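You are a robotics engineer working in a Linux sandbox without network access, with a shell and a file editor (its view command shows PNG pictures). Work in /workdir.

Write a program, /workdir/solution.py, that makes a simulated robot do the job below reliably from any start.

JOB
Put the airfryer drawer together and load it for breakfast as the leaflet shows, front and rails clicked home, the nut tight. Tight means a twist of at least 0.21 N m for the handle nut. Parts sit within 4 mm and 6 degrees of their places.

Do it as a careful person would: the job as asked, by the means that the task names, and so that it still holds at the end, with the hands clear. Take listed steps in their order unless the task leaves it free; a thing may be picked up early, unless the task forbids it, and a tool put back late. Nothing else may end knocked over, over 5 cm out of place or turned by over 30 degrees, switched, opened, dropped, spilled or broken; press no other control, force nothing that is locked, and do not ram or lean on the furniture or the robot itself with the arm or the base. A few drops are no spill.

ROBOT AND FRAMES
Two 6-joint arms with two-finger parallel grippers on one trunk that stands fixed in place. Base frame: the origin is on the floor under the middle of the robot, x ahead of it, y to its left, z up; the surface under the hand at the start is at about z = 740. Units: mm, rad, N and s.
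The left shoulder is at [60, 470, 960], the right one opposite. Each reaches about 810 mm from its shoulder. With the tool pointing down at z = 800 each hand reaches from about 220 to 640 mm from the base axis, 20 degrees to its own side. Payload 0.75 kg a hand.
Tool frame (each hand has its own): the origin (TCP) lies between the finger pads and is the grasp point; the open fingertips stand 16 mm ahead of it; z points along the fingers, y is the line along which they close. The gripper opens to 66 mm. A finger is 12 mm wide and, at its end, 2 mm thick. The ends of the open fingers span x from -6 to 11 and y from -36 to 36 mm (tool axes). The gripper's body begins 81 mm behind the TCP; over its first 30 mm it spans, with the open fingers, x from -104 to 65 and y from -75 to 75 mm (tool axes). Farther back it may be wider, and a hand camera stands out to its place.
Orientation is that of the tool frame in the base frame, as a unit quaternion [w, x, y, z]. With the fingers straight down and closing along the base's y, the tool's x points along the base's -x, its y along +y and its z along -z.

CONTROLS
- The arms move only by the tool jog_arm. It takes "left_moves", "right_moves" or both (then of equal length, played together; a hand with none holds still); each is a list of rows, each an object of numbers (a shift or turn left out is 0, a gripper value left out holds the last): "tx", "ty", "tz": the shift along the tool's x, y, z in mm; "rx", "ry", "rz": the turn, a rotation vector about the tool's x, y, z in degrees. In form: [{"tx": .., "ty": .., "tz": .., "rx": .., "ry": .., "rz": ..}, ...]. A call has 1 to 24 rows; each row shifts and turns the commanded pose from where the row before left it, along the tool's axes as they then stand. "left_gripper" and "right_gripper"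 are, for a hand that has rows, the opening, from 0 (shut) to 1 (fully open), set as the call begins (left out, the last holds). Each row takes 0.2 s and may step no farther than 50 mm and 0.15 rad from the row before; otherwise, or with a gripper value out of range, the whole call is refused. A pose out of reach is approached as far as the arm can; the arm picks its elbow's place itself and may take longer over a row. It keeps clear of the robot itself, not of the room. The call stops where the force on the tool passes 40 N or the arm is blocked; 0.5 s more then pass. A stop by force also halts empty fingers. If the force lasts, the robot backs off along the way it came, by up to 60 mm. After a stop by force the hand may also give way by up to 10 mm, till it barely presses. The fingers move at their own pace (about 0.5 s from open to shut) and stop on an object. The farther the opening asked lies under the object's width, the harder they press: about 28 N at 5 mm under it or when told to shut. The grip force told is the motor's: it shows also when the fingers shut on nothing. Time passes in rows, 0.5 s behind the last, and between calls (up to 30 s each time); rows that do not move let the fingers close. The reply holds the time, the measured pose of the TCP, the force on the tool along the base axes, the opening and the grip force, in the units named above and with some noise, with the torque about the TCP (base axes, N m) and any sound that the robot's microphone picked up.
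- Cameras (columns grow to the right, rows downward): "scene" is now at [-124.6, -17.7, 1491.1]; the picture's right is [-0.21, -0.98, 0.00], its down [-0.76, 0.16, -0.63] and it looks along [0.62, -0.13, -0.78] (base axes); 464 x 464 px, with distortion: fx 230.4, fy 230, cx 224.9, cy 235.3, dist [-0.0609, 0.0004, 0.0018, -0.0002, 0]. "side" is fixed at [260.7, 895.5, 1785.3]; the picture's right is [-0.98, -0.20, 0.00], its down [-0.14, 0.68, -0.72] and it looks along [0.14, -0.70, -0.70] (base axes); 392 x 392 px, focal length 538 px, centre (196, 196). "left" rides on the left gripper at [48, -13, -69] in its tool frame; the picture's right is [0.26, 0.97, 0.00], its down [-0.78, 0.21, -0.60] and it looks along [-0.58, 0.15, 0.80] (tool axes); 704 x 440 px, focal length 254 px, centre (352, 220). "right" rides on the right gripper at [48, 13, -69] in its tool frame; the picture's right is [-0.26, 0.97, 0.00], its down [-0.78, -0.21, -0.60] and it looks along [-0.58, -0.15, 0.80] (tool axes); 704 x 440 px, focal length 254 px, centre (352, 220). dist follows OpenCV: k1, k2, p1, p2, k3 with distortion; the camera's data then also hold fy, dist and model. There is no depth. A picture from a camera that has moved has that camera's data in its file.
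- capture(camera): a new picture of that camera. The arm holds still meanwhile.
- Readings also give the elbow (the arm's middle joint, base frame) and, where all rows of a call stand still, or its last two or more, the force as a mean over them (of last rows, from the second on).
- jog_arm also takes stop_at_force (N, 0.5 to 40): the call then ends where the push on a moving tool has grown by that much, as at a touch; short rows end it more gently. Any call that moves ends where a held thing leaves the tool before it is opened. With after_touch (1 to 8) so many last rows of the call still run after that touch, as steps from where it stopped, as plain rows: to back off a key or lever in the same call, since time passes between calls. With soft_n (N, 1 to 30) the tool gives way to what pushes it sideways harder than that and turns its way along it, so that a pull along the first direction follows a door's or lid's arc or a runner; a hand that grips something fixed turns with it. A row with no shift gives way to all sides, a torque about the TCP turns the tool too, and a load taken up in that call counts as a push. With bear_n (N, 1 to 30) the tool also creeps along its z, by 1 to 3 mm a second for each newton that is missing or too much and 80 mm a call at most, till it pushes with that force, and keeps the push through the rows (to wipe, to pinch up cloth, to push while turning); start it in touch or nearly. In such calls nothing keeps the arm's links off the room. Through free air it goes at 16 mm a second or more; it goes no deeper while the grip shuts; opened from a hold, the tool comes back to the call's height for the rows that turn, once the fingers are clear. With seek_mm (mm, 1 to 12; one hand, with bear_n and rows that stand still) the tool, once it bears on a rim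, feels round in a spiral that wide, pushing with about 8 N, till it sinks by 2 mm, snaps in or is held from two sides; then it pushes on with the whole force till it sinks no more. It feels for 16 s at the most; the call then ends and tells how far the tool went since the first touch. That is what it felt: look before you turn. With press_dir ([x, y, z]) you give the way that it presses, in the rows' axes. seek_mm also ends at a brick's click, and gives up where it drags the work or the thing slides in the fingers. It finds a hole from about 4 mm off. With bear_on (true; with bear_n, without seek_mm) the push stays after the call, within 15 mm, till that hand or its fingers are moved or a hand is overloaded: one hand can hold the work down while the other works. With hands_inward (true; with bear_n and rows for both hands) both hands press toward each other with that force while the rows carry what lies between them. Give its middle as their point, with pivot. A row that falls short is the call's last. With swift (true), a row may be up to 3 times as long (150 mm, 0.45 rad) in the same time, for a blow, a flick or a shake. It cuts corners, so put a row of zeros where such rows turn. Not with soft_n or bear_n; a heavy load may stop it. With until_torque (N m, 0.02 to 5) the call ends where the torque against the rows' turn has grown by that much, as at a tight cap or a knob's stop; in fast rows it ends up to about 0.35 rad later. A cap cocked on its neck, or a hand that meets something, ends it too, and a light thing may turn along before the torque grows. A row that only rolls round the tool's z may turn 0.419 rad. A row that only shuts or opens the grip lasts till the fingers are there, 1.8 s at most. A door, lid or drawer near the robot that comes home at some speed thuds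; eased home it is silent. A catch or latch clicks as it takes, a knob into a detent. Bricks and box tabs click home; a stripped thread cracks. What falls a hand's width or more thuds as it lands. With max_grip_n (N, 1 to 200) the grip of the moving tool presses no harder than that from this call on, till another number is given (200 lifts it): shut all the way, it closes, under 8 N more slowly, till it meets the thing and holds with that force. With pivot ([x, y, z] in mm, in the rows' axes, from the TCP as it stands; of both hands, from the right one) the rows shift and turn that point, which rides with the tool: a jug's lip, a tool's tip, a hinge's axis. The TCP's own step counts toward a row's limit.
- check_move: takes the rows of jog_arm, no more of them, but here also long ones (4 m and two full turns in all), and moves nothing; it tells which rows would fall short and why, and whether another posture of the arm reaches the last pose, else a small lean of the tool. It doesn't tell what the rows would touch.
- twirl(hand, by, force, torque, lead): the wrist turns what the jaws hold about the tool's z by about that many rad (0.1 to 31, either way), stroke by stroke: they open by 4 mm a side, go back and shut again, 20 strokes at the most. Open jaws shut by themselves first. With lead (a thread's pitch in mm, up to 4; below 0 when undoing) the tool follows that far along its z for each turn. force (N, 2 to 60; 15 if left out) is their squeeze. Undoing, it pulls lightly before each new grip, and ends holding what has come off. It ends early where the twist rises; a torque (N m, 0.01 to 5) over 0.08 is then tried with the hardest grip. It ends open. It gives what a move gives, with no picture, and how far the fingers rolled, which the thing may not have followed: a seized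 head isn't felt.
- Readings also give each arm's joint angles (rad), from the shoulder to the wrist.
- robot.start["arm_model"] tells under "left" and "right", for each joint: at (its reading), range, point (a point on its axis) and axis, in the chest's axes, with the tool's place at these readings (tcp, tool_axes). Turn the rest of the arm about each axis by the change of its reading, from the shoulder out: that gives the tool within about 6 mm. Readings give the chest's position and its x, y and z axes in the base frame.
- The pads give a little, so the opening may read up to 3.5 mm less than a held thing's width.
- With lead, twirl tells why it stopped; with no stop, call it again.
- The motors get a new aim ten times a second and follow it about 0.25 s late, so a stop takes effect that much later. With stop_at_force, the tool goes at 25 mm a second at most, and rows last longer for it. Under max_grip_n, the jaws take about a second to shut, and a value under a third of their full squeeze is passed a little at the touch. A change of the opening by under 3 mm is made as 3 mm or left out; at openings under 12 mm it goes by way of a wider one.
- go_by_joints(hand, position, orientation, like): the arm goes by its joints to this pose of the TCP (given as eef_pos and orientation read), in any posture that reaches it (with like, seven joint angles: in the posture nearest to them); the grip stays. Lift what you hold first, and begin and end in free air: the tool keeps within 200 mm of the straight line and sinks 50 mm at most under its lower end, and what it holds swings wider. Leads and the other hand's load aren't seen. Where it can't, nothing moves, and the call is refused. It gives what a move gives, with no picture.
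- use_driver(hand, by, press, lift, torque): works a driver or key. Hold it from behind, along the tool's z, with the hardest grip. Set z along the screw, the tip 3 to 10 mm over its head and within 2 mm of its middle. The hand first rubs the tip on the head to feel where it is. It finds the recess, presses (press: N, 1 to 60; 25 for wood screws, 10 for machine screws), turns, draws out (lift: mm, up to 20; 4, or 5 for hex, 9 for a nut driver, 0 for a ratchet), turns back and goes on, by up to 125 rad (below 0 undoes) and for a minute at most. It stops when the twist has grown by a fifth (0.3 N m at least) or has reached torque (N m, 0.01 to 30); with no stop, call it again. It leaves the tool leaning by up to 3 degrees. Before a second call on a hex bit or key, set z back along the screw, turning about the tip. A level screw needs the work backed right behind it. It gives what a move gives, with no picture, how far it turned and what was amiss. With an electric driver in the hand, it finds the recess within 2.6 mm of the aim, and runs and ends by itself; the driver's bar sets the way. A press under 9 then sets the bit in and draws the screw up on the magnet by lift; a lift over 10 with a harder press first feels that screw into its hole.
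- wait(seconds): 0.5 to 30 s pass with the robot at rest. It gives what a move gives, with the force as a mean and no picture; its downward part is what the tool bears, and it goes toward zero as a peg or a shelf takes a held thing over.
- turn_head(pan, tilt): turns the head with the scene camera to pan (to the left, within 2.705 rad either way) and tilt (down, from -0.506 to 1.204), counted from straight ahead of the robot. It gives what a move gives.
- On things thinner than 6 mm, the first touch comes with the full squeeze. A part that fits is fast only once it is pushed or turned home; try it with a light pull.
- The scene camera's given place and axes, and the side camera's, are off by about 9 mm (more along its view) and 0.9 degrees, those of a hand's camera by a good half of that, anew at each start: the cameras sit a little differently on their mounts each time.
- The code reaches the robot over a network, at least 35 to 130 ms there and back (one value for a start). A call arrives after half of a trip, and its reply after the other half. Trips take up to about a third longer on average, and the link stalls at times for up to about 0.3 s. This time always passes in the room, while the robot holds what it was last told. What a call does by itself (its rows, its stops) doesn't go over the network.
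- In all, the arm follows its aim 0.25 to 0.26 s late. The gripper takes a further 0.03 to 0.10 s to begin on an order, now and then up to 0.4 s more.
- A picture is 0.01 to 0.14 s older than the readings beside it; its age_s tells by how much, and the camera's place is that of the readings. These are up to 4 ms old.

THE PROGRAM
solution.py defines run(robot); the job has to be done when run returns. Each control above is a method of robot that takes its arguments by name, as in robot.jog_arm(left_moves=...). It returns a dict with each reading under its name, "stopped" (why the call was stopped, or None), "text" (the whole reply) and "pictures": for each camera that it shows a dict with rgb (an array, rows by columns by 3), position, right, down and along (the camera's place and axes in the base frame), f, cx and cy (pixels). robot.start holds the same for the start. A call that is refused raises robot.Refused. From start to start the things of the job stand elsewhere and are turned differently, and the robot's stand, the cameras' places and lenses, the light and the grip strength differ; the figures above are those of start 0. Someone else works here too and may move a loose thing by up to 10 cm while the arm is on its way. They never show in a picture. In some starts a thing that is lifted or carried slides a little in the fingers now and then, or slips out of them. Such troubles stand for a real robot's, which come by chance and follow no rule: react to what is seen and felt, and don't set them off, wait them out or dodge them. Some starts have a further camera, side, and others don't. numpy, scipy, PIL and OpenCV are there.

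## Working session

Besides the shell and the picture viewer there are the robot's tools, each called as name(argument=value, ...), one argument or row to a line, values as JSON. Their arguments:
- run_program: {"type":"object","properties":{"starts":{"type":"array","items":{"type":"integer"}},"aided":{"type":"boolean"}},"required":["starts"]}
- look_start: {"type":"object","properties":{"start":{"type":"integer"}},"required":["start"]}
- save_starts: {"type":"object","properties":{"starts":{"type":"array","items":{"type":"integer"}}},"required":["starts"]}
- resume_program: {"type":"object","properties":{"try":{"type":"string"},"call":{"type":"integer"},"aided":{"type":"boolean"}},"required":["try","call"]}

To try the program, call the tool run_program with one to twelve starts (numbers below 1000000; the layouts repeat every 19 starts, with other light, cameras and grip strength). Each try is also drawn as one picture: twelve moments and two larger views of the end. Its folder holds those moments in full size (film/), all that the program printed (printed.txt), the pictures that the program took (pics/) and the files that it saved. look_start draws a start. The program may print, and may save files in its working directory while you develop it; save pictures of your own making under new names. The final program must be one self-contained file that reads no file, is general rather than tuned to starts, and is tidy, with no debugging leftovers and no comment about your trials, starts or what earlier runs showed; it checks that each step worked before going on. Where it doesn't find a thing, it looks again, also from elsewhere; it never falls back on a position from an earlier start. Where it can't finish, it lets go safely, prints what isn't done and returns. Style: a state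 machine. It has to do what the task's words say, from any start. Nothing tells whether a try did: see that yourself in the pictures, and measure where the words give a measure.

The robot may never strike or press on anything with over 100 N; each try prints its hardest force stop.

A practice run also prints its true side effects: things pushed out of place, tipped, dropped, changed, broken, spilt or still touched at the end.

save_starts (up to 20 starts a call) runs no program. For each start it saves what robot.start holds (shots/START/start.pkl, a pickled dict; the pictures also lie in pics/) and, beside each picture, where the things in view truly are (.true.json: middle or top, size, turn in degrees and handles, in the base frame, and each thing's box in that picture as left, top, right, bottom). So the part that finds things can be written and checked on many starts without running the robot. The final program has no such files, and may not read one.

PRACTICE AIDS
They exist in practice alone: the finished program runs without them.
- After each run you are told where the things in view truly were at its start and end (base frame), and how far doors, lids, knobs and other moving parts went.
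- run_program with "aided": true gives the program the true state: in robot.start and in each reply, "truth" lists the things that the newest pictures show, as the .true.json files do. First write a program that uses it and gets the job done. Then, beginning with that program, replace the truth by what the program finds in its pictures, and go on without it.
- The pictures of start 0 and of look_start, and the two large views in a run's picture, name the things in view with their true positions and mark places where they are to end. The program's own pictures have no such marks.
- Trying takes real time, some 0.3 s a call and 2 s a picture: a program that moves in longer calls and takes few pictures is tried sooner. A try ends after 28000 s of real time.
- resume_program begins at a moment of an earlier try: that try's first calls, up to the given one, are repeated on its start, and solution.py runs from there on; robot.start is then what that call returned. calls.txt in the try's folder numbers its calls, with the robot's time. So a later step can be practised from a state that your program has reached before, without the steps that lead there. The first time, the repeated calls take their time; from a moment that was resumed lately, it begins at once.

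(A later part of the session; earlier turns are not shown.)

```bash
cd /workdir; cat src/m_job.py
```

```text
# ---------------------------------------------------------------- the job

SURVEY = ((130, -10, 460), (330, -20, 340), (90, -90, 330), (90, 90, 360))
MOST_STEPS, MOST_TROUBLES, MOST_SEARCHES, MOST_MISSES, MOST_DRAGS, MOST_STROKES = 700, 50, 6, 2, 8, 150


class Job:
    """The job as a state machine: each state is a method that does one step, checks it, and names the next."""

    def __init__(self, robot):
        self.world = World(robot)
        left, right = (Worker(self.world, hand) for hand in self.world.hands.values())
        left.mate, right.mate = right, left
        self.workers = {left.hand: left, right.hand: right}
        self.state, self.plan, self.way, self.fixed, self.arranged = self.get_ready, None, None, [self.world.board], False
        self.steps = self.troubles = self.surveys = self.drags = self.strokes = self.inspections = 0

    def step(self):
        self.steps += 1
        try:
            self.state = self.state()
        except Trouble as trouble:
            self.troubles += 1
            print(f'{self.state.__name__}: {trouble}')
            self.state = self.recover
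        if self.state and (self.steps > MOST_STEPS or self.troubles > MOST_TROUBLES):
            self.state = self.finish

    @property
    def holder(self):
        return next((worker for worker in self.workers.values() if worker.hand.held), None)

    def nearest(self, place):
        """The hands that hold nothing, the one nearer to a place first."""
        free = [worker for worker in self.workers.values() if not worker.hand.held]
        return sorted(free, key=lambda worker: np.linalg.norm(worker.arm.shoulder - place))

    def loose_parts(self):
        return [part for part in self.world.parts if part.parent is None]

    # finding the parts

    def get_ready(self):
        """Takes the hands aside, and lets each camera learn its place from the fingers."""
        world = self.world
        try_seats(world)
        for worker in self.workers.values():
            worker.park()
        for hand in world.hands.values():
            for width, fitter, subject in ((30., acquire, world), (OPEN, fit, world.known)):
                hand.arm.grip(width)
                fitter(subject, world.take(hand), {hand: finger_edges(hand.arm.width, hand.camera.local[:3, 3])})
        picture = world.take()
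        find_board(world, picture)
        take_stock(world, picture, [world.pan, world.front, world.nut, *world.moulds, *world.spits])
        return self.survey

    def survey(self):
        """Each hand looks over its half of the board, from other places each time."""
        world = self.world
        scatter, self.surveys = min(90., 45. * self.surveys), self.surveys + 1
        for worker in self.nearest(CENTRE):
            worker.mate.park()
            for x, y, distance in SURVEY:
                B, (dx, dy) = world.board.T, world.rng.uniform(-scatter, scatter, 2)
                if worker.face(apply(B, (worker.arm.sign * x + dx, y + dy, 10)), distance, (90, 78, 66, 54), B[:3, 0]):
                    take_stock(world, world.take(worker.hand), self.loose_parts())
        return self.find_ledge if world.pan.found else self.decide

    def find_ledge(self):
        """Looks down beside the ends of the pan until it is plain which of them has the ledge."""
        world = self.world
        for end in (150, -150, 200, -200):
            if world.pan.votes >= 2:
                break
            place = apply(world.pan.T, (end, 0, 10))
            worker = self.nearest(place)[0]
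            worker.mate.park()
            if worker.face(place, 300):
                take_stock(world, world.take(worker.hand), [])
        return self.decide

    def search(self):
        """Looks for a part where it was last, with one hand and then the other, and else all over the board."""
        world, part = self.world, self.wanted()
        part.searches += 1
        workers = self.nearest(part.middle)
        if part.best is None or part.searches > len(workers):
            part.found = part.doubted = False
            return self.survey
        worker, place = workers[part.searches - 1], np.r_[part.middle[:2], BOARD_TOP + 20]
        worker.mate.park()
        if worker.face(place, 240 + part.shape.radius, (90, 78, 66, 54)):
            worker.look()
            take_white(world, worker.picture)
            part.doubted = False
            share = worker.share(part)
            part.found = bool(find(world, worker.picture, part, place, 220, max(FAIR, share + .02))) or share > FAIR
        return self.decide

    def wanted(self):
        """A part that has to be looked for: one that isn't needed yet is sought less long."""
        for part in self.world.parts:
            if part.found and not part.doubted:
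                part.searches = 0
            elif part.searches < (MOST_SEARCHES if part in (self.world.pan, self.next_part()) else 3):
                return part
        return None

    def next_part(self):
        return next((part for part in self.world.leaflet if not part.seated), None)

    # choosing the next step

    def decide(self):
        world, part = self.world, self.next_part()
        if self.wanted():
            return self.search
        if not world.pan.found:
            return self.finish
        if self.holder:
            return self.think_again
        if not self.arranged:
            return self.arrange
        if world.nut.seated and not world.nut_tight:
            return self.tighten
        if part is None:
            return self.inspect
        if not part.found:
            return self.finish
        self.plan = plan_fitting(world, part)
        if self.plan is None:
            self.arranged = False
            raise Trouble(f'there is no way to put the {part.name} in')
        return self.fetch

    def think_again(self):
        """Plans anew for a part that is still held after some trouble; if it keeps missing, it is taken afresh."""
        world, part = self.world, self.holder.hand.held
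        fitting = self.arranged and part is self.next_part() and part.misses < MOST_MISSES
        self.plan = plan_fitting(world, part) if fitting else None
        self.plan = self.plan or plan_clearing(world, part, [world.pan.T] if self.arranged else self.way)
        if self.plan is None:
            raise Trouble(f'there is no place for the {part.name}')
        return self.deliver

    def arrange(self):
        """Clears the way of the pan, and drags it to where both hands can work in it."""
        self.way, blockers = plan_drag(self.world, self.fixed)
        if blockers:
            self.plan = plan_clearing(self.world, blockers[0], self.way) if blockers[0].detours < 3 else None
            if self.plan is None:
                self.fixed.append(blockers[0])
            return self.fetch if self.plan else self.arrange
        if len(self.way) > 1 and self.drags < MOST_DRAGS:
            return self.drag
        self.arranged = True
        self.world.share_out()
        return self.decide

    def drag(self):
        pan = self.world.pan
        hand, grasp, poses = plan_pull(self.world, self.way)
        worker = self.workers[hand]
        worker.mate.park()
        self.drags += 1
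        if worker.approach(pan, grasp, pan.T) and not self.wanted():
            worker.close_on(pan, grasp)
            worker.drag(poses)
            worker.put_down()
            pan.doubted = True
        return self.decide

    # taking a part to its place

    def fetch(self):
        plan, worker = self.plan, self.workers[self.plan.hand]
        worker.mate.park()
        if not worker.approach(plan.part, plan.grasp, plan.start):
            return self.decide
        worker.close_on(plan.part, plan.grasp)
        worker.rise()
        return self.deliver

    def deliver(self):
        return self.hand_over if self.plan.second else self.fit_in if self.plan.final else self.set_down

    def hand_over(self):
        plan, giver = self.plan, self.holder
        taker = giver.mate
        taker.park()
        giver.carry(plan.meeting)
        taker.approach(plan.part, plan.second, plan.part.T)
        taker.close_on(plan.part, plan.second)
        giver.arm.grip(giver.hand.grasp.opening)
        giver.hand.held = giver.hand.grasp = plan.second = None
        plan.hand = taker.hand
        giver.withdraw(45.)
        giver.park()
        taker.check_hold()
        return self.deliver

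    def set_down(self):
        worker, part, target = self.holder, self.plan.part, self.plan.target
        worker.carry(lifted(target, 25))
        worker.line_up(lambda: lifted(target, 10), 3., 2)
        worker.lower(lifted(target, -1.5))
        worker.put_down()
        part.detours, part.misses = part.detours + 1, 0
        worker.spot(part)
        return self.decide

    def fit_in(self):
        """Brings the held part over its seat, and lowers it into it or pushes it home."""
        world, worker, part = self.world, self.holder, self.plan.part
        seat = part.seat
        part.misses += 1
        if worker.reaches_seat():
            worker.carry(seat.T @ seat.waiting)
        if not worker.reaches_seat():
            part.misses = MOST_MISSES
            raise Trouble(f'the seat is out of reach as the {part.name} is held')
        if part is world.front or vagueness(world, worker.picture, part, seat.base) > seat.play + .1:
            worker.mate.watch(part, seat.base)
            worker.look_both()
        if world.pan.doubted:
            raise Trouble('the pan is not where it was')
        height = seat.entry + 5
        while height > 0:
            if worker.line_up(lambda: lifted(seat.T, height), seat.play) > 5:
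                raise Trouble(f'the {part.name} does not come into line with its seat')
            height = 0 if seat.push or height < 35 else height - 25
            worker.lower(lifted(seat.T, seat.entry if seat.push else height or -1.5))
        world.rig.heard = ''
        if seat.push:
            worker.seek(seat.push, 4. if seat.clicks else 3.)
        worker.check_hold()
        home = bool(world.rig.heard) if seat.clicks else (inv(seat.T) @ part.T)[2, 3] < 3.5
        if not home:
            raise Trouble(f'the {part.name} did not go home')
        T = worker.let_go()
        part.put(seat.local if seat.clicks else inv(seat.base.T) @ T, spread(.3, .3) if seat.clicks else spread(1.5, 2.), seat.base)
        worker.withdraw()
        return self.check

    def check(self):
        """Sees whether the part sits in its place, now that the hand is off it."""
        worker, part = self.workers[self.plan.hand], self.plan.part
        worker.look_both()
        if worker.share(part) < .5:
            worker.spot(part)
        part.seated = self.sits(part)
        if not part.seated:
            raise Trouble(f'the {part.name} does not sit in its place')
        return self.decide

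    def sits(self, part):
        """The handle droops until its nut is tight, and the nut begins above its place."""
        part.turn_like(part.seat.T)
        shift = np.linalg.norm(part.middle - apply(part.seat.T, part.kind.middle))
        turn = np.linalg.norm(rotvec((inv(part.seat.T) @ part.T)[:3, :3]) * [1, part.kind.name != 'spit', 1]) / DEG
        return shift < 8 and turn < 12 if part in (self.world.handle, self.world.nut) else shift < 3.3 and turn < 5

    # the nut

    def tighten(self):
        """Runs the nut down with light strokes, pulls it up with firm ones, and tries its twist."""
        world = self.world
        grips = nut_grips(world.nut.seat.T)
        _, worker, way = min(((strain(hand, grips)[way], worker, way) for hand, worker in self.workers.items() for way in (0, 1)),
                             key=lambda option: option[0])
        worker.mate.park()
        worker.arm.grip(NUT_OPENING)
        worker.travel(backed(worker.nut_grip(way), 45))
        worker.look()
        worker.come_to(backed(worker.nut_grip(way), 25), 1.)
        worker.advance(worker.nut_grip(way), 5.)
        while not world.nut_tight:
            stops = 0
            while stops < 2:
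                if self.strokes >= MOST_STROKES:
                    worker.withdraw()
                    return self.finish
                if self.strokes % 5 == 0:
                    worker.centre_on_nut(way)
                self.strokes += 1
                stops += worker.stroke(way, 15., .12, 2)
            for _ in range(5):
                worker.stroke(way, 200., .34, 10)
                worker.centre_on_nut(way)
            world.nut_tight = worker.stroke(way, 200., .25, 10)
        worker.withdraw()
        return self.decide

    # the end, and trouble

    def inspect(self):
        """Looks over the loaded drawer from above, and takes up again what doesn't sit in its place."""
        world = self.world
        worker = self.nearest(world.pan.middle)[0]
        worker.mate.park()
        self.inspections += 1
        for spit in world.spits:
            spit.loosen(spread((1., 3., .5), .5))
        if worker.face(world.pan.middle, 300):
            worker.look()
            for part in world.leaflet:
                if part in worker.seen and worker.seen[part].amount > 25:
                    part.doubted = worker.share(part) < .4
                    part.seated = self.sits(part) and not part.doubted
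        return self.decide if self.next_part() and self.inspections < 4 else self.finish

    def recover(self):
        """Gets the hands clear of whatever they were at; a part that is still held stays so."""
        for worker in self.workers.values():
            hand = worker.hand
            if hand.held is self.world.pan:
                worker.put_down()
                self.world.pan.doubted = True
            elif hand.held:
                worker.check_hold()
                worker.rise()
            else:
                worker.withdraw(50.)
        return self.decide

    def finish(self):
        """Sets down what is still held, takes the hands clear, and tells what isn't done."""
        world = self.world
        for worker in self.workers.values():
            if worker.hand.held:
                with contextlib.suppress(Trouble):
                    self.plan = plan_clearing(world, worker.hand.held, [world.pan.T])
                    if self.plan and not self.plan.second:
                        self.set_down()
            with contextlib.suppress(Trouble):
                if worker.hand.held:
                    worker.feel_down()
                    worker.put_down()
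                worker.park()
        left = [part.name for part in world.leaflet if not part.seated] + ['tightening the nut'] * (not world.nut_tight)
        print('Not done: ' + ', '.join(left) if left else 'The drawer is put together and loaded.')
        return None


def run(robot):
    job = Job(robot)
    while job.state:
        job.step()
```

```bash
cd /workdir; cat src/i_move.py src/e_world.py src/g_world.py
```

```text
# ---------------------------------------------------------------- moving a hand among the things

def blend(A, B, t):
    return nudge(A, between(A, B) * t)


def lifted(T, height):
    return pose(height * UP) @ T


def apart(A, B):
    """How far two poses are apart, a turn counting as its way at 100 mm."""
    d = between(A, B)
    return max(np.linalg.norm(d[:3]), 100 * np.linalg.norm(d[3:]))


class Mover:
    """Takes one hand to true poses, and looks through its camera."""

    def __init__(self, world, hand):
        self.world, self.hand, self.arm = world, hand, hand.arm

    def bodies(self, T):
        """The hand and its load with the tool at T."""
        shift = T @ inv(self.hand.T)
        return self.hand.bodies(T) + [(thing.shape, shift @ thing.T) for thing in self.world.things if thing.rides_on(self.hand)]

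    def joints(self, T):
        """The joint angles for T, which is first drawn toward the shoulder if it's too far away."""
        while self.arm.stretch(T) > 596:
            T = pose(2 * unit((self.arm.shoulder - apply(T, (0, 0, -HAND))) * [1, 1, .2])) @ T
        return self.hand.joints_for(T)

    def sampled(self, a, b, step):
        n = int(max(apart(self.arm.forward(a), self.arm.forward(b)) / step, np.abs(b - a).max() * 150 / step)) + 1
        return list(np.linspace(a, b, n + 1)[1:])

    def ascent(self, T, q, height, step):
        """The joint angles from q, at which the tool is at T, straight up to a height."""
        path = [q]
        for rise in np.linspace(0, height - T[2, 3], int((height - T[2, 3]) / step) + 2)[1:] if height > T[2, 3] else ():
            path.append(np.clip(path[-1] + wrap(self.joints(lifted(T, rise)) - path[-1]), JOINT_LOW, JOINT_HIGH))
        return path

    def route(self, goal, step):
        """A free way to the joint angles goal, as low as may be: up, across and down."""
        world, hand = self.world, self.hand
        obstacles = world.obstacles(but=[hand])
        ends = [hand.T, hand.pose_at(goal)]
        rooms = [world.room(self.bodies(T), obstacles) for T in ends]

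        def free(path, growth):
            for q in path[::max(1, int(24 / step))]:
                T = hand.pose_at(q)
                need = min(20., *(room - 2 + max(growth * apart(T, end), apart(T, end) / 4 - 40) for room, end in zip(rooms, ends)))
                if not world.clear(self.bodies(T), obstacles, need):
                    return False
            return True

        low = min(T[2, 3] for T in ends)
        for height in (0, low + 35, low + 70, low + 110, low + 160, 1080):
            up, down = (self.ascent(T, q, height, step) for T, q in zip(ends, (self.arm.q, goal)))
            across = self.sampled(up[-1], down[-1], step)
            if free(across, .15) and free(up[1:] + down[1:], 0):
                return up[1:] + up[-1:] * (len(up) > 1) + across + down[::-1]
        return None

    def reach_one(self, goals):
        """Goes through free air to the first of some joint angles to which it finds a way, and tells whether there is one."""
        for goal in itertools.islice(goals, 5):
            path = self.route(goal, 22. if self.hand.held else 36.)
            if path:
                stopped = self.arm.follow(path, settle=True)
                if stopped:
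                    raise Trouble(f'the {self.arm.side} hand was stopped on its way: {stopped}')
                return True
        return False

    def travel(self, T):
        if not self.reach_one([self.joints(T)]):
            raise Trouble(f'the {self.arm.side} hand has no free way')

    def line(self, goal, step):
        """The joint angles along a straight line from the tool's pose to goal."""
        start, path = self.hand.T, [self.arm.q]
        n = int(apart(start, goal) / step) + 1
        for k in range(1, n + 1):
            path.append(self.hand.joints_for(blend(start, goal, k / n), path[-1]))
        return path[1:]

    def glide(self, goal, step=10., settle=True, **how):
        """Goes straight to goal; tells why it was stopped, if it was."""
        return self.arm.follow(self.line(goal, step), settle=settle, **how)

    def come_to(self, goal, within=.7, tries=4):
        """Goes to a goal nearby until the readings agree with it."""
        for _ in range(tries):
            if apart(self.hand.T, goal) < within or self.glide(goal, 6.):
                break
        return apart(self.hand.T, goal)

    def park(self):
        """Holds the hand up at its own side, out of the other's way."""
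        T = pose((450, -430 * self.arm.sign, 1150), ry(-80 * DEG) @ DOWN)
        if apart(self.arm.forward(self.arm.q), T) > 40:
            self.travel(self.hand.pose_at(self.arm.solve(T)))
        if not self.arm.in_step:
            with contextlib.suppress(Trouble):
                self.arm.fall_in_step()

    def face(self, target, distance, heights=(90, 75, 60), across=None):
        """Turns the camera on target, with the picture's width along the direction across if one is given."""
        world, hand = self.world, self.hand

        def cost(view):
            T, q, (height, _) = view
            wide = T[:3, :3] @ hand.camera.local[:3, 0]
            askew = 0 if across is None else 2 * np.arccos(min(1, abs(wide @ across)))
            return abs(heights[0] - height) / 25 + askew + .4 * abs(q[3]) + .25 * np.abs(q - self.arm.q).sum()

        if self.arm.width < OPEN - 5:
            self.arm.grip(OPEN)
        obstacles = world.obstacles(but=[hand])
        views = sorted(world.views(hand, target, distance, heights), key=cost)[:40]
        return self.reach_one(q for T, q, _ in views if world.clear(self.bodies(T), obstacles, 20))

    def watch(self, part, base):
        """Puts the camera where it can best tell how a part stands to the one that is to take it, if it can."""
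        world, hand, now = self.world, self.hand, self.arm.q
        obstacles, other, options = world.obstacles(but=[hand]), world.other(hand).bodies(), {}
        for distance in (230, 310, 400):
            views = world.views(hand, (part.middle + base.middle) / 2, distance, (28, 42, 58), range(0, 360, 45))
            for T, q, way in sorted(views, key=lambda view: np.abs(view[1] - now).sum() + 2 * abs(view[1][3])):
                if (way in options or q[4] < .3 or abs(q[3]) > 1.9 or not world.clear(hand.bodies(T), obstacles, 25)
                        or least_gap(hand.bodies(T), other, 70, 70) < 70):
                    continue
                self.arm.q = q
                options[way] = np.log(vagueness(world, hand.camera.picture, part, base)) + .05 * np.abs(q - now).sum(), q
                self.arm.q = now
            if len(options) > 5:
                break
        return self.reach_one(q for _, q in sorted(options.values(), key=lambda option: option[0]))


def vagueness(world, picture, part, base):
    """About how far off a picture from its camera's present place would leave the part's foot, sideways of base."""
    at = np.c_[np.eye(3), -skew(part.T[:3, 3] - CENTRE)][:2]
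    total = 0
    for thing in (part, base):
        about = np.linalg.inv(twist(thing.middle))
        H = about.T @ np.diag(spread(4., 3.) ** -2.) @ about
        edges = world.in_view(picture, thing)
        if len(edges):
            J = Trace(picture, thing, edges).J
            H += J.T @ (J * edges.weight[:, None]) / (1 + edges.weight.sum() / 60)
        total += np.trace(at @ np.linalg.solve(H, at.T))
    return np.sqrt(total)
# ---------------------------------------------------------------- what is known: one Kalman filter over arms, cameras and parts

CENTRE = np.array([450., 0., 800.])


def spread(shift, turn):
    """Standard deviations of a nudge: mm and degrees, each as one number or three."""
    return np.r_[np.broadcast_to(shift, 3), np.broadcast_to(turn, 3) * DEG]


def hinged(sigma, lever):
    """The errors of a pose whose origin lies at lever from the point about which it may have turned."""
    return np.block([[np.eye(3), -skew(lever)], [np.zeros((3, 3)), np.eye(3)]]) * sigma


def twist(origin, R=np.eye(3)):
    """Turns a nudge about origin, along the axes R, into the same motion about CENTRE along the base's axes."""
    return np.block([[R, skew(origin - CENTRE) @ R], [np.zeros((3, 3)), R]])


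class Filter:
    """The errors of all frames as one vector, and its covariance."""

    def __init__(self):
        self.x, self.P = np.zeros(0), np.zeros((0, 0))

    def claim(self, sigma):
        n = len(self.x)
        self.x, self.P = np.pad(self.x, (0, len(sigma))), np.pad(self.P, (0, len(sigma)))
        block = slice(n, len(self.x))
        self.reset(block, sigma)
        return block

    def reset(self, block, sigma):
        self.x[block] = self.P[block] = self.P[:, block] = 0
        self.loosen(block, sigma)

    def loosen(self, block, sigma):
        """sigma holds standard deviations, or is a matrix with one independent error in each column."""
        self.P[block, block] += sigma @ sigma.T if np.ndim(sigma) == 2 else np.diag(np.square(sigma))

    def fade(self, block, keep, sigma):
        self.x[block] *= keep
        self.P[block] *= keep
        self.P[:, block] *= keep
        self.loosen(block, sigma * np.sqrt(1 - keep ** 2))


class Frame:
    """A pose that is fixed, within some error, in its parent's frame or else in the room."""

    def __init__(self, known, T, sigma, parent=None):
        self.known, self.block = known, known.claim(sigma)
        self.nominal, self.parent = T, parent

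    def put(self, T, sigma, parent=None):
        self.nominal, self.parent = T, parent
        self.known.reset(self.block, sigma)

    def loosen(self, sigma):
        self.known.loosen(self.block, sigma)

    @property
    def local(self):
        return nudge(self.nominal, self.known.x[self.block])

    @property
    def T(self):
        return self.parent.T @ self.local if self.parent else self.local

    def rides_on(self, other):
        return self.parent is other or (isinstance(self.parent, Frame) and self.parent.rides_on(other))

    @property
    def carried(self):
        return isinstance(self.parent, Hand) or (self.parent is not None and self.parent.carried)

    def motion(self):
        """How the frame moves about CENTRE with each entry of the filter's vector."""
        G = self.parent.motion() if self.parent else np.zeros((6, len(self.known.x)))
        G[:, self.block] += twist(self.T[:3, 3], self.parent.T[:3, :3] if self.parent else np.eye(3))
        return G


class Camera(Frame):
    white = np.full(3, 150.)


class Hand:
    """Where an arm's tool truly is: its joints have offsets and give under their load, and a rest changes as it moves."""

    DRIFT = spread(2.2, .45)

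    def __init__(self, known, arm):
        self.known, self.arm, self.last, self.parent = known, arm, arm.q, None
        self.held = self.grasp = None
        self.offset = known.claim(np.array([1.2, 1.5, 1.5, 2.2, 2.2, 2.8]) * DEG)
        self.give = known.claim(np.array([.02, .5, .4, .3, .4, .2]) * DEG)
        self.drift = known.claim(self.DRIFT)
        right, down = [-.256 * arm.sign, .9667, 0], [-.7757, -.2054 * arm.sign, -.5967]
        self.mount = pose((47.8, 12.6 * arm.sign, -69.3), square_up(np.c_[right, down, np.cross(right, down)]))
        self.camera = Camera(known, self.mount, spread(5., .4), self)

    def load(self, q):
        """Each joint's load by the arm's weight, about 1 at the most."""
        T, axes, points = self.arm.chain(q)
        weight = apply(T, (-5, 0, -100))
        return np.sum(np.cross(weight - points, -UP) * axes, 1) / [500, 500, 400, 100, 100, 10]

    def error(self, q):
        return self.known.x[self.offset] + self.known.x[self.give] * self.load(q)

    def pose_at(self, q):
        return nudge(self.arm.forward(q + self.error(q)), self.known.x[self.drift])

    def joints_for(self, T, near=None):
        """The readings at which the tool is truly at T."""
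        q = self.arm.solve(nudge(T, -self.known.x[self.drift]), near)
        return q - self.error(q)

    @property
    def T(self):
        return self.pose_at(self.arm.q)

    def motion(self):
        T, axes, points = self.arm.chain(self.arm.q)
        G = np.zeros((6, len(self.known.x)))
        G[:, self.offset] = np.c_[np.cross(axes, CENTRE - points), axes].T
        G[:, self.give] = G[:, self.offset] * self.load(self.arm.q)
        G[:, self.drift] = twist(T[:3, 3])
        return G

    def catch_up(self, unsure=0.):
        """Forgets some of the changing error, by how far the joints have gone and by what else has happened."""
        gone = np.linalg.norm((self.arm.q - self.last) * [1, 1, 1, 1, 1, .5])
        self.known.fade(self.drift, np.exp(-gone ** 2 / 2 - gone / 12 - unsure - .003), self.DRIFT)
        self.last = self.arm.q

    def bodies(self, T=None, width=None):
        """The shapes of the hand and their poses."""
        T, width = self.T if T is None else T, self.arm.width if width is None else width
        return hand_bodies(T, width) + [(FOREARM_SHAPE, self.arm.forearm(T))]


class Thing(Frame):
    """A part, or the board."""

    def __init__(self, known, kind, colour):
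        super().__init__(known, np.eye(4), np.zeros(6))
        self.kind, self.colour, self.shape, self.found = KINDS[kind], colour, KINDS[kind].shape, False
        self.name, self.best, self.votes = f'{colour} {kind}' if kind == 'mould' else kind, None, 0.
        self.seat, self.seated, self.doubted, self.detours, self.misses, self.searches = None, False, False, 0, 0, 0

    @property
    def middle(self):
        return apply(self.T, self.kind.middle)

    def put(self, T, sigma, parent=None):
        super().put(T, sigma, parent)
        self.found = True

    def turn_like(self, T):
        """Of the poses in which it looks the same, takes the one nearest to T."""
        turn, period = yaw_of(inv(self.T) @ T), self.kind.period
        self.nominal = self.nominal @ pose(R=rz(period * round(turn / period) if period else turn))


class Seat:
    """Where a part belongs on its base, and how far above that place it first meets the base.

    Some parts are pushed home with a force, while the hand feels about for the way in. Before it is lined up,
    a part waits a little aside of that entry, and over it."""

    def __init__(self, base, place, entry, push=0., clicks=False, aside=0., over=22., play=1.2):
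        self.base, self.local, self.entry, self.push, self.clicks = base, pose(place), entry, push, clicks
        self.waiting, self.play, self.costs = pose((aside, 0, entry + over)), play, None

    @property
    def T(self):
        return self.base.T @ self.local

    def on(self, pan_pose):
        return (self.base.seat.on(pan_pose) if self.base.seat else pan_pose) @ self.local
# ---------------------------------------------------------------- the world: hands, parts, and looking at them

AIM_PIXEL = np.array([0., -.38, 1.])


class World:
    def __init__(self, robot):
        self.rig, self.known, self.rng = Rig(robot), Filter(), np.random.default_rng(0)
        self.hands = {side: Hand(self.known, arm) for side, arm in self.rig.arms.items()}
        self.scene_camera = None
        self.board, self.pan, self.front, self.handle, self.nut, self.plate = (Thing(self.known, *what) for what in (
            ('board', 'grey'), ('pan', 'dark'), ('front', 'dark'), ('handle', 'slate'), ('nut', 'red'), ('plate', 'black')))
        self.moulds = [Thing(self.known, 'mould', colour) for colour in ('teal', 'teal', 'orange', 'orange')]
        self.rails = [Thing(self.known, 'rail', 'grey') for _ in range(2)]
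        self.spits = [Thing(self.known, 'spit', 'pink') for _ in range(4)]
        self.parts = [self.pan, self.front, self.plate, self.nut, *self.moulds, *self.spits, self.handle, *self.rails]
        self.leaflet = [self.front, self.handle, self.nut, self.plate, *self.moulds, *self.rails, *self.spits]
        self.front.seat = Seat(self.pan, (107.5, 0, 10), 25.4, push=15., clicks=True, aside=12.)
        self.handle.seat = Seat(self.front, (26.4, 0, 45), 30., push=6., aside=10., over=10.)
        self.nut.seat = Seat(self.front, (26.4, 0, 69.5), 6., push=6., aside=10., over=10.)
        self.plate.seat = Seat(self.pan, (0, 0, 3), 68., play=2.)
        for mould, (x, y) in zip(self.moulds, ((-45, 36), (45, -36), (45, 36), (-45, -36))):
            mould.seat = Seat(self.plate, (x, y, 0), 15.)
        for rail, y in zip(self.rails, (78.5, -78.5)):
            rail.seat = Seat(self.pan, (0, y, 65.6), 17.4, push=20., clicks=True)
        for spit, x in zip(self.spits, (-60, -20, 20, 60)):
            spit.seat = Seat(self.pan, (x, 0, 83.3), 10.)
        self.nut_tight = False

    @property
    def things(self):
        return [thing for thing in [self.board] + self.parts if thing.found]

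    def other(self, hand):
        return self.hands['left' if hand.arm.side == 'right' else 'right']

    def share_out(self):
        """Of two loose parts that are alike, the one more to the left gets the seat that is more to the left."""
        for a, b in (self.moulds[:2], self.moulds[2:], self.rails):
            crossed = (a.middle[1] - b.middle[1]) * (a.seat.T[1, 3] - b.seat.T[1, 3]) < 0
            if crossed and all(part.found and part.parent is None and not part.misses for part in (a, b)):
                i, j = self.leaflet.index(a), self.leaflet.index(b)
                self.leaflet[i], self.leaflet[j], a.seat, b.seat = b, a, b.seat, a.seat

    # room

    def obstacles(self, but=(), hands=None):
        """Shapes and poses of all that is known, but for some things or hands and what rides on them."""
        bodies = [(thing.shape, thing.T) for thing in self.things if not any(thing is one or thing.rides_on(one) for one in but)]
        return bodies + [body for hand in (self.hands.values() if hands is None else hands) if hand not in but for body in hand.bodies()]

    def room(self, bodies, obstacles, enough=30., need=-np.inf):
        """How far bodies keep from obstacles, the table and what stands behind the board."""
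        corners = np.vstack([apply(T, shape.all) for shape, T in bodies])
        least = min(enough, corners[:, 2].min() - TABLE_TOP)
        if self.board.found:
            behind = apply(inv(self.board.T), corners)
            least = min(least, np.min(BOARD_HALF[1] + 95 + .3 * behind[:, 2] - behind[:, 1]))
        return least_gap(bodies, obstacles, least, need)

    def clear(self, bodies, obstacles, need):
        return self.room(bodies, obstacles, need, need) >= need

    # pictures

    def take(self, hand=None):
        """A picture from a hand's camera, or from the head's."""
        name = hand.arm.side if hand else 'scene'
        data = self.rig.call('capture', camera=name)['pictures'][name]
        C = pose(data['position'], square_up(np.c_[data['right'], data['down'], data['along']]))
        if hand:
            hand.arm.see(C @ inv(hand.mount))
        elif self.scene_camera is None:
            self.scene_camera = Camera(self.known, C, spread(9., .8))
        for each in self.hands.values():
            each.catch_up()
        camera = hand.camera if hand else self.scene_camera
        camera.picture = Picture(data, camera)
        return camera.picture

    def in_view(self, picture, thing):
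        """The edges of a thing that a picture should show."""
        C, T = picture.camera.T, thing.T
        edges = edges_of(thing.shape, apply(inv(T), C[:3, 3]), picture.focal[0])
        X = apply(inv(C) @ T, edges.point)
        edges = edges.pick((X[:, 2] > 25) & picture.within(picture.project(X)))
        blinds = [(other.shape, other.T, -.25) for other in self.things if other is not thing]
        for hand in self.hands.values():
            blinds += [(shape, B, 1.) for shape, B in hand.bodies()[:2 if picture.camera is hand.camera else 4]]
        for shape, B, margin in blinds:
            if len(edges):
                edges = edges.pick(~shape.hides(apply(inv(B), C[:3, 3]), apply(inv(B) @ T, edges.point), margin))
        return edges.thinned(260) if len(edges) else edges

    def views(self, hand, target, distance, heights=(90, 75, 60), rolls=range(0, 360, 20)):
        """Poses of the tool from which its camera has target clear of the fingers, with their joint angles."""
        aim = unit(hand.camera.local[:3, :3] @ AIM_PIXEL)
        side = unit(np.cross(aim, UP))
        for height in heights:
            for bearing in range(0, 360, 30) if height < 90 else (0,):
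                out = rz(bearing * DEG) @ ry(-height * DEG)[:, 0]
                level = rz(bearing * DEG)[:, 1]
                R0 = np.c_[-out, level, np.cross(-out, level)] @ np.c_[aim, side, np.cross(aim, side)].T
                for roll in rolls:
                    R = rot(out * roll * DEG) @ R0
                    T = pose(target + out * distance - R @ hand.camera.local[:3, 3], R)
                    q = hand.joints_for(T)
                    if hand.arm.reaches(T, q, 8):
                        yield T, q, (height, bearing)
```

```bash
cd /workdir; cat src/c_parts.py src/j_grasp.py; cat dev/t_log.py
```

```text
# ---------------------------------------------------------------- the parts, each with its origin at its foot

TABLE_TOP, BOARD_TOP = 740., 748.
BOARD_HALF = np.array([450., 165.])
RACK_MIDDLE, RACK_HALF, RACK_RISE = np.array([345., 0.]), np.array([83., 40.]), 4.


def pan_shape():
    s = Shape(4.).outline(np.vstack([round_rectangle(95 - k, 80 - k, 11.5 - k, z)
                                     for k, z in ((7, 0), (2.1, 2.1), (0, 7), (0, 77.6))]), tone=-1)
    for k in (1, -1):
        s.block(box(-86.5, 86.5, k * 79.5, k * 77.5, 3, 77.6)).block(box(k * 94.5, k * 92.5, -71.5, 71.5, 3, 77.6))
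        s.solid(box(105.5, 109.5, k * 28.2, k * 51.8, 9.8, 35.4))
        for j in (1, -1):
            s.block([(j * x, k * y, z) for x, y in ((94.5, 71.5), (91.5, 76.5), (86.5, 79.5), (86.5, 77.5), (92.5, 71.5))
                     for z in (3, 77.6)])
            s.block(box(j * 81.2, j * 84.6, k * 77, k * 80, 77.6, 83))
    return s.block(box(-92.5, 92.5, -77.5, 77.5, 2, 3)).solid(box(93, 118, -62, 62, 0, 9.8), tone=-1).done()


def front_shape():
    s = Shape(4.).solid(box(-9.8, 9.8, -85, 85, 0, 84), tone=-1).solid(box(9, 37.5, -13.5, 13.5, 22.5, 44), tone=-1)
    s.solid(lathe((2.8, 44), (2.8, 74), x=26.4, n=12), crease=0)
    return s.mark([(10, y, z) for y, z in ((-80, 72), (80, 72), (80, 79), (-80, 79))], (1, 0, 0), tone=1).done()


def handle_shape():
    shaft = np.vstack([round_rectangle(12.2 - k, 8.9 - k, 5 - k, x, n=4)[:, [2, 0, 1]] + [0, 0, 8.9]
                       for x, k in ((20, 0), (81, 0), (84.5, 1.5), (86, 4.7))])
    s = Shape(3.).solid(box(-14, 20.7, -14, 14, 0, 17.8), tone=-1).solid(shaft, tone=-1, crease=0)
    s.mark(ring(3.7, 17.8, n=12), tone=-1).mark(ring(3.7, 0, n=12), -UP, tone=-1)
    return s.mark(rectangle(30.7, 78.7, -8, 8, 18), tone=-1).done()


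def nut_shape():
    s = Shape(3.).solid(lathe((14.7, 0), (14.7, 14.7)))
    return s.mark(ring(3.2, 14.7, n=12), tone=-1).mark(ring(3.2, 0, n=12), -UP, tone=-1).done()


def plate_shape():
    s = Shape(4.).solid(box(-88, 88, -73, 73, 12, 15)).solid(box(-3.9, 3.9, -14.6, 14.6, 15, 50), tone=-1)
    for i, j in itertools.product((1, -1), repeat=2):
        s.mark(ring(21.7, 15, 45 * i, 36 * j)).block(box(78 * i, 82 * i, 63 * j, 67 * j, 0, 12))
    return s.done()


def mould_shape():
    s = Shape(3.).solid(lathe((19.6, 0), (20.4, 20)), seam=20).solid(lathe((20.4, 20), (23.8, 39.5)), seam=20)
    return s.mark(ring(20.75, 39.5)).done()


def rail_shape():
    s = Shape(3.).solid(box(-80, 80, -5.5, 5.5, 0, 16))
    for a, b in zip((None, -60, -20, 20, 60), (-60, -20, 20, 60, None)):
        side = [(-80, 16), (-80, 26)] if a is None else [(a + 3, 16), (a + 3, 21), (a + 7, 26)]
        side += [(80, 16), (80, 26)] if b is None else [(b - 3, 16), (b - 3, 21), (b - 7, 26)]
        s.solid([(x, y, z) for x, z in side for y in (-1.9, 1.9)])
    return s.done()


def spit_shape():
    """Unlike the other parts, a spit has its origin in the middle of its sausage. Its axis is y."""
    def along_y(*steps, n):
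        return lathe(*steps, n=n)[:, [0, 2, 1]]
    s = Shape(4.).solid(along_y(*[(r, k * y) for k in (1, -1) for r, y in ((4, 56.2), (8.5, 53.3), (11.1, 48.5))], n=20), crease=0)
    return s.solid(along_y((1.5, -91.5), (1.5, 99.5), n=8)).solid(along_y((3.7, -108.5), (3.7, -91.5), n=12), tone=-1).done()


def board_shape():
    """The board, with its origin on its top, and the two bars of the rack for the spits."""
    s = Shape(10.).solid(box(-450, 450, -165, 165, -8, 0), crease=0)
    return s.block(box(261, 429, -78.5, -71.5, 0, 23)).block(box(261, 429, 71.5, 78.5, 0, 23)).done()


def finger_shape(k):
    """The finger on the side k of the tool's y, with the grip shut."""
    def section(z, x0, x1, inner, outer):
        return [(x, k * y, z) for x in (x0, x1) for y in (inner, outer)]
    s = Shape().block(section(16, -3.4, 6.4, 0, 1.8) + section(-28, -19, 15.3, 4.3, 21))
    s.block(section(-28, -19, 15.3, 4.3, 21) + section(-40, -24, 21, 5, 32) + section(-81, -32, 24, 7, 42))
    return s.done()


def wrist_shape():
    s = Shape(10.).block(box(-104, 65, -75, 75, -111, -81)).block(box(-50, 50, -55, 55, -230, -111))
    return s.block(box(32, 66, -30, 30, -85, -62)).done()


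FINGERS = {k: finger_shape(k) for k in (1, -1)}
WRIST = wrist_shape()
FOREARM_SHAPE = Shape(25.).block(box(-38, 38, -38, 38, -30, 320)).done()


def hand_bodies(T, width):
    return [(FINGERS[k], T @ pose((0, k * width / 2, 0))) for k in (1, -1)] + [(WRIST, T)]


# Straight edges of a finger as its camera sees them: two ends, and the way from the dark side to the light one.
FINGER_EDGES = np.array([[(6.4, .05, 16), (-3.4, .05, 16), (0, 0, 1)],
                         [(-4.02, .21, 14), (-19.67, 4.48, -30), (-1, 0, 0)],
                         [(6.86, 2.66, 14), (14.69, 19.72, -25), (1, 0, 0)],
                         [(.78, 2.21, -5), (6.51, 4.86, -33), (1, 0, 0)],
                         [(-1.05, 2.24, -5), (-9.85, 4.59, -30), (-1, 0, 0)]])


class Kind:
    """What is known beforehand of a kind of part.

    spots are points inside it, which have its colour in any picture; rests are the turns in which it can lie on a
    top, each with the period of its look about the vertical (0 where it is round). Some parts look the same from
    both ends but for a dark patch at one of them: badge holds points on that."""

    def __init__(self, name, shape, spots=(), rests=(), middle=None, badge=None):
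        self.name, self.shape, self.spots, self.badge = name, shape, np.array(spots, float).reshape(-1, 3), badge
        self.middle = shape.centre if middle is None else np.array(middle, float)
        self.rests = []
        for R, period in rests:
            foot = R @ self.middle * [1, 1, 0] + UP * (shape.all @ R[2]).min()
            self.rests.append((pose(-foot, R), period * DEG))
        self.period = self.rests[0][1] if rests else 2 * np.pi
        self.twins = [pose(R=rz(a)) for a in np.arange(0, 6.28, self.period or np.pi / 12)]
        self.passable = name in ('front', 'handle', 'rail', 'spit')

    def alike(self, A, B, within=3.):
        """Whether two poses put the part in about the same place."""
        ends = self.shape.centre + np.eye(3) * self.shape.radius / 3
        return min(np.linalg.norm(apply(A @ twin, ends) - apply(B, ends), axis=1).max() for twin in self.twins) < within


UPRIGHT = np.eye(3)
KINDS = {kind.name: kind for kind in (
    Kind('board', board_shape()),
    Kind('pan', pan_shape(), [(x, y, 30) for x in (-70, 0, 70) for y in (-55, 0, 55)], [(UPRIGHT, 360)], (0, 0, 30),
         np.mgrid[104:115:5, -20:21:5, 10:11].reshape(3, -1).T),
    Kind('front', front_shape(), [(0, y, z) for y in (-65, 0, 65) for z in (15, 55)],
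                  [(UPRIGHT, 360), (ry(-90 * DEG), 360)], (0, 0, 42)),
    Kind('handle', handle_shape(), [(x, 0, 9) for x in (12, 25, 45, 65, 78)], [(UPRIGHT, 360)]),
    Kind('nut', nut_shape(), [(x, y, 9) for x in (-7, 7) for y in (-7, 7)], [(UPRIGHT, 0)]),
    Kind('plate', plate_shape(), [(0, y, z) for y in (-7, 7) for z in (28, 40)], [(UPRIGHT, 180)]),
    Kind('mould', mould_shape(), [(x, y, z) for x, y, z in ((0, 0, 8), (12, 0, 30), (-12, 0, 30), (0, 12, 30), (0, -12, 30))],
                  [(UPRIGHT, 0)]),
    Kind('rail', rail_shape(), [(x, 0, 9) for x in (-70, -35, 0, 35, 70)], [(UPRIGHT, 180), (rx(90 * DEG), 360)]),
    Kind('spit', spit_shape(), [(0, y, 0) for y in (-44, -22, 0, 22, 44)], [(UPRIGHT, 360)], (0, 0, 0),
         np.mgrid[0:1, -105:-94:2, 0:1].reshape(3, -1).T))}
# ---------------------------------------------------------------- ways to hold the parts

PAD = np.array([1.5, 0., 10.])


class Grasp:
    """The tool's pose in a part's frame, with the pads on point and closing along across.

    The fingers lean by tilt from the direction toward. Only some grasps serve to put the part into its seat;
    some have one finger inside the part."""

    def __init__(self, point, across, toward, tilt, width, spare, cost=0., squeeze=200., seats=True, inside=False):
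        along = rot(across * tilt * DEG) @ toward
        R = np.c_[np.cross(across, along), across, along]
        self.T, self.point = pose(point - R @ PAD, R), np.array(point, float)
        self.width, self.opening, self.squeeze, self.seats = width, min(OPEN, width + spare), squeeze, seats
        self.release, self.inside, self.tilt, self.cost = width + 9, inside, tilt, cost + (tilt / 40) ** 2


def pinches(points, directions, width, spare, toward=(-UP,), most=50, cost=lambda point: 0., **how):
    return [Grasp(point, k * across, way, tilt, width, spare, cost(point), **how) for point in points for across in directions
            for way in toward for k in (1, -1) for tilt in range(-most, most + 1, 10)]


AROUND = [rz(a * DEG) @ EX for a in range(0, 180, 15)]
GRASPS = {
    'pan': (pinches([(x, k * 78.5, 64) for x in (0, -50, 50) for k in (1, -1)], [EY], 3., 22, cost=lambda p: abs(p[0]) / 80)
            + pinches([(k * 93.5, y, 64) for y in (0, -40, 40) for k in (1, -1)], [EX], 3., 22, cost=lambda p: abs(p[1]) / 80)),
    'front': (pinches([(0, y, 76) for y in (0, -20, 20)], [EX], 19.6, 14, cost=lambda p: abs(p[1]) / 20)
              + pinches([(25, 0, 34)], [EY], 27., 16, [unit((-1, 0, -1))], 20, seats=False)),
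    'handle': pinches([(32, 0, 9), (32, 0, 13)], [EY], 24.4, 16, cost=lambda p: (p[2] - 9) / 6),
    'nut': pinches([(0, 0, 10)], AROUND, 29.4, 16, most=30),
    'plate': pinches([(0, 0, 39)], [EX], 7.8, 20) + pinches([(0, 0, 39)], [EY], 29.2, 18, cost=lambda p: .3),
    'mould': [grasp for a in range(0, 360, 15) for R in [rz(a * DEG)] for grasp in
              pinches([R @ (21.1, 0, 33)], [R @ ry(6 * DEG) @ EX], 4., 16, [R @ ry(6 * DEG) @ -UP], 30, inside=True)],
    'rail': (pinches([(x, 0, 11) for x in (0, -40, 40)], [EY], 11., 16, cost=lambda p: abs(p[0]) / 25)
             + pinches([(0, 0, 14)], [EY], 11., 9, cost=lambda p: 1.)
             + [grasp for k in (1, -1) for grasp in
                pinches([(x, k * 2.5, 13) for x in (0, -40, 40)], [UP], 26., 14, [-k * EY], 40, seats=False)]),
    'spit': pinches([(0, y, .5) for y in (0, -20, 20)], [EX], 22., 10, cost=lambda p: abs(p[1]) / 20, squeeze=4.)}


def strain(hand, T):
    """How awkward it is for a hand to be at each of many poses; infinite where it can't."""
    q = hand.arm.solve(T) - hand.known.x[hand.offset]
    span = np.maximum(hand.arm.span(q), hand.arm.stretch(T) - 4)
    cost = ((np.maximum(0, span - 540) / 50) ** 2 + (np.maximum(0, span - 570) / 12) ** 2
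            + (q[..., 3] / 1.5) ** 2 + (q[..., 5] / 2.8) ** 4 + (np.maximum(0, .6 - q[..., 4]) / .3) ** 2)
    return np.where((span < REACH - 5) & np.all((q > JOINT_LOW + .1) & (q < JOINT_HIGH - .1), -1), cost, np.inf)


def backed(T, way):
    return T @ pose((0, 0, -way))
import pickle,time,os,io,types,traceback
np.set_printoptions(precision=1,suppress=True,linewidth=170)
def _shared():
    S={('g',k):v for k,v in globals().items() if isinstance(v,(type,types.FunctionType)) and not k.startswith('_') and (getattr(v,'__module__',None)==Job.__module__)}
    for k,v in KINDS.items(): S['kind',k]=v;S['shape',k]=v.shape
    for k,v in GRASPS.items():
        for n,g in enumerate(v): S['grasp',k,n]=g
    return S
_S={}
def freeze(job):
    if not _S: _S.update({id(v):k for k,v in _shared().items()})
    f=io.BytesIO()
    class P(pickle.Pickler):
        def persistent_id(s,o):
            if o is job.world.rig.robot: return ('robot',)
            if isinstance(o,Picture): return ('picture',)
            if isinstance(o,Spy): return ('spy',)
            return _S.get(id(o))
    P(f).dump(job);return f.getvalue()
def thaw(b,robot):
    S=_shared();S['robot',]=robot;S['picture',]=None;S['spy',]=None
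    class U(pickle.Unpickler):
        def persistent_load(s,k): return S[tuple(k)]
    job=U(io.BytesIO(b)).load();vars(job.world.rig).pop('call',None)
    fresh=Job(robot)
    for a,b in [(job,fresh),(job.world,fresh.world),*zip(job.workers.values(),fresh.workers.values()),*zip(job.workers,fresh.workers),*zip([job.world.board]+job.world.parts,[fresh.world.board]+fresh.world.parts)]:
        for k,v in vars(b).items():
            if k not in vars(a): setattr(a,k,v)
    for a,b in zip(job.world.leaflet,fresh.world.leaflet):
        for k,v in vars(b.seat).items():
            if k not in('base','local','costs'): setattr(a.seat,k,v)
    for w in job.workers.values(): w.picture=w.hand.camera.picture=Picture(dict(rgb=np.zeros((440,704,3),np.uint8),f=254.,cx=352,cy=220),w.hand.camera)
    return job
TN={'pan':'fryer pan','front':'drawer front','handle':'drawer handle','nut':'handle nut','plate':'crisper plate','teal mould':'teal egg mould','orange mould':'orange egg mould','rail':'notched rail','spit':'sausage spit','board':'white kitchen board'}
def versus(t,truth):
    c=apply(t.T,t.shape.centre);o=[x for x in truth if x['name']==TN[t.name]]
    if not o: return None,None
    x=min(o,key=lambda x:np.linalg.norm(c-x['centre']));return c-x['centre'],x
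def rel(a,b):
    T=inv(b)@a;return f'{T[:3,3]} rot{rotvec(T[:3,:3])/DEG}'
def shares(m): return ' '.join(f'{t.name.split()[-1]}:{v.share:.2f}/{v.amount:.0f}' for t,v in m.seen.items() if v.amount>25 or t is m.hand.held)
class Spy:
    """Logs every call, with the state before it."""
    def __init__(s,job,first=0):
        rig=job.world.rig
        s.job,s.n,s.call,s.f,s.t,s.last=job,first,rig.call,open('log.pk','wb'),open('trace.txt','w'),{};rig.call=s
        pickle.dump((first,'start',{},{k:v for k,v in rig.robot.start.items() if k!='pictures'},None),s.f)
    def say(s,*a): print(f'[{s.n}]',*a,file=s.t,flush=True)
    def __call__(s,control,**a):
        S=freeze(s.job) if control=='capture' else None
        r=s.call(control,**a);s.n+=1
        q=dict(r)
        if control!='capture': q.pop('pictures',None)
        else: q['pictures']={k:dict(v,rgb=cv2.imencode('.png',np.asarray(v['rgb']),[cv2.IMWRITE_PNG_COMPRESSION,1])[1]) for k,v in r['pictures'].items()}
        pickle.dump((s.n,control,a,q,S),s.f);s.f.flush();s.last=r
        if 'clock' in r: s.clock=r['clock']
        if r.get('stopped') or r.get('heard'): s.say(f'   {control}: {str(r.get("stopped"))[:110]} {r.get("heard") or ""}')
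        if 'the right tool went since the first touch' in r or 'the left tool went since the first touch' in r: s.say('   seek',[v for k,v in r.items() if 'first touch' in k])
        return r
def tell_plan(p):
    return f"{p.part.name} cost {p.cost:.1f} {p.hand.arm.side} tilt {p.grasp.tilt} at {p.grasp.point}"+(f" > {p.second.tilt}" if p.second else '')+(' final' if p.final else f' to {p.target[:2,3]}')
def instrument(spy):
    def after(cls,name,f):
        old=getattr(cls,name)
        def new(self,*a,**k):
            r=old(self,*a,**k);f(self,r,*a,**k);return r
        setattr(cls,name,new)
    def look(m,r):
        h=m.hand.held or m.mate.hand.held;extra=''
        if h and h.seat and apart(h.T,h.seat.T)<130: extra=' seat '+rel(h.T,h.seat.T)
        if m.hand.held: extra+=f' grip {rel(m.hand.T,h.T@m.hand.grasp.T)} w{m.arm.width:.1f}'
        spy.say(f'  look {m.arm.side[0]}',shares(m),extra)
    after(Worker,'look',look)
    def closed(m,r,part,grasp):
        spy.say(f'  closed {m.arm.width:.1f}',rel(m.hand.T,part.T@grasp.T))
    after(Worker,'close_on',closed)
    old=globals()['vagueness']
    def vag(world,picture,part,base):
        v=old(world,picture,part,base)
        if picture.camera.parent.held: spy.say(f'  vagueness {v:.2f}')
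        return v
    globals()['vagueness']=vag
PLACES={'drawer front':[(121.3,0,52,0)],'drawer handle':[(169.9,0,64,0)],'handle nut':[(133.9,0,81,None)],'crisper plate':[(0,0,28.5,180)],'teal egg mould':[(-45,36,23.5,None),(45,-36,23.5,None)],'orange egg mould':[(45,36,23.5,None),(-45,-36,23.5,None)],'notched rail':[(0,78.5,79,180),(0,-78.5,79,180)],'sausage spit':[(x,-4.5,84,0) for x in(-60,-20,20,60)]}
def judge_truth(truth):
    pan=[t for t in truth if t['name']=='fryer pan']
    if not pan: return 'no pan'
    P=pose(np.array(pan[0]['centre'])-[0,0,41],rz(pan[0]['yaw']*DEG))@pose((-11.5,0,0));out=[];n=0;worst=0
    for t in truth:
        if t['name'] in PLACES:
            c=apply(inv(P),t['centre']);p=min(PLACES[t['name']],key=lambda p:np.linalg.norm(c-p[:3]));d=c-p[:3];n+=1
            dy=0 if p[3] is None else wrap(t['yaw']-pan[0]['yaw'],p[3] or 360);tl=t['tilt']*('spit' not in t['name']);worst=max(worst,np.linalg.norm(d))
            if np.linalg.norm(d)>2.9 or abs(dy)>4 or tl>3: out.append(f"{t['name'].split()[-1]}{np.round(d).astype(int)}y{dy:.0f}t{tl}")
    return f'{n}/14 seen, worst {worst:.1f} '+' '.join(out[:5])
def run(robot):
    n=0;until=None
    if robot.start.get('clock',0)>1:
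        tag,n=open('/workdir/dev/resume.txt').read().split()[:2];n=int(n)
        job=thaw(open(f'/workdir/runs/{tag}/state_{n}.pk','rb').read(),robot)
        try_seats(job.world);job.troubles=0
        for a in job.world.rig.arms.values():
            if a.side+'_eef_pos' in robot.start: a.read(robot.start)
    else: job=Job(robot)
    spy=Spy(job,n);instrument(spy);t0=time.time();stop=open('/workdir/dev/stop.txt').read().strip() if os.path.exists('/workdir/dev/stop.txt') else ''
    while job.state:
        name=job.state.__name__;before=job.troubles
        if not os.path.exists(f'state_{spy.n}.pk'): open(f'state_{spy.n}.pk','wb').write(freeze(job))
        if name not in('decide','deliver'): spy.say(f'== {name}',tell_plan(job.plan) if name in('fetch',) else job.wanted().name if name=='search' else job.plan.part.name if name in('fit_in','set_down','hand_over') else '',f'({getattr(spy,"clock",0):.0f} s, real {time.time()-t0:.0f}, cpu {time.process_time():.0f})')
        if stop and eval(stop): break
        try:
            out=io.StringIO()
            with contextlib.redirect_stdout(out): job.step()
            if out.getvalue(): spy.say('!!',out.getvalue().strip());print(f'[{spy.n}]',out.getvalue().strip()[:90])
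        except Exception: spy.say(traceback.format_exc());print(traceback.format_exc()[-700:]);break
        if name=='check' or name=='inspect':
            for p in ([job.plan.part] if name=='check' else job.world.leaflet): spy.say('  sits',p.name,rel(p.T,p.seat.T))
    r=job.world.rig.call('capture',camera='scene')
    if 'truth' in r: print('JUDGE',judge_truth(r['truth']));spy.say('JUDGE',judge_truth(r['truth']))
    open('state_end.pk','wb').write(freeze(job))
    print(f'calls {spy.n} clock {getattr(spy,"clock",0):.0f} real {time.time()-t0:.0f} cpu {time.process_time():.0f} troubles {job.troubles}')
```

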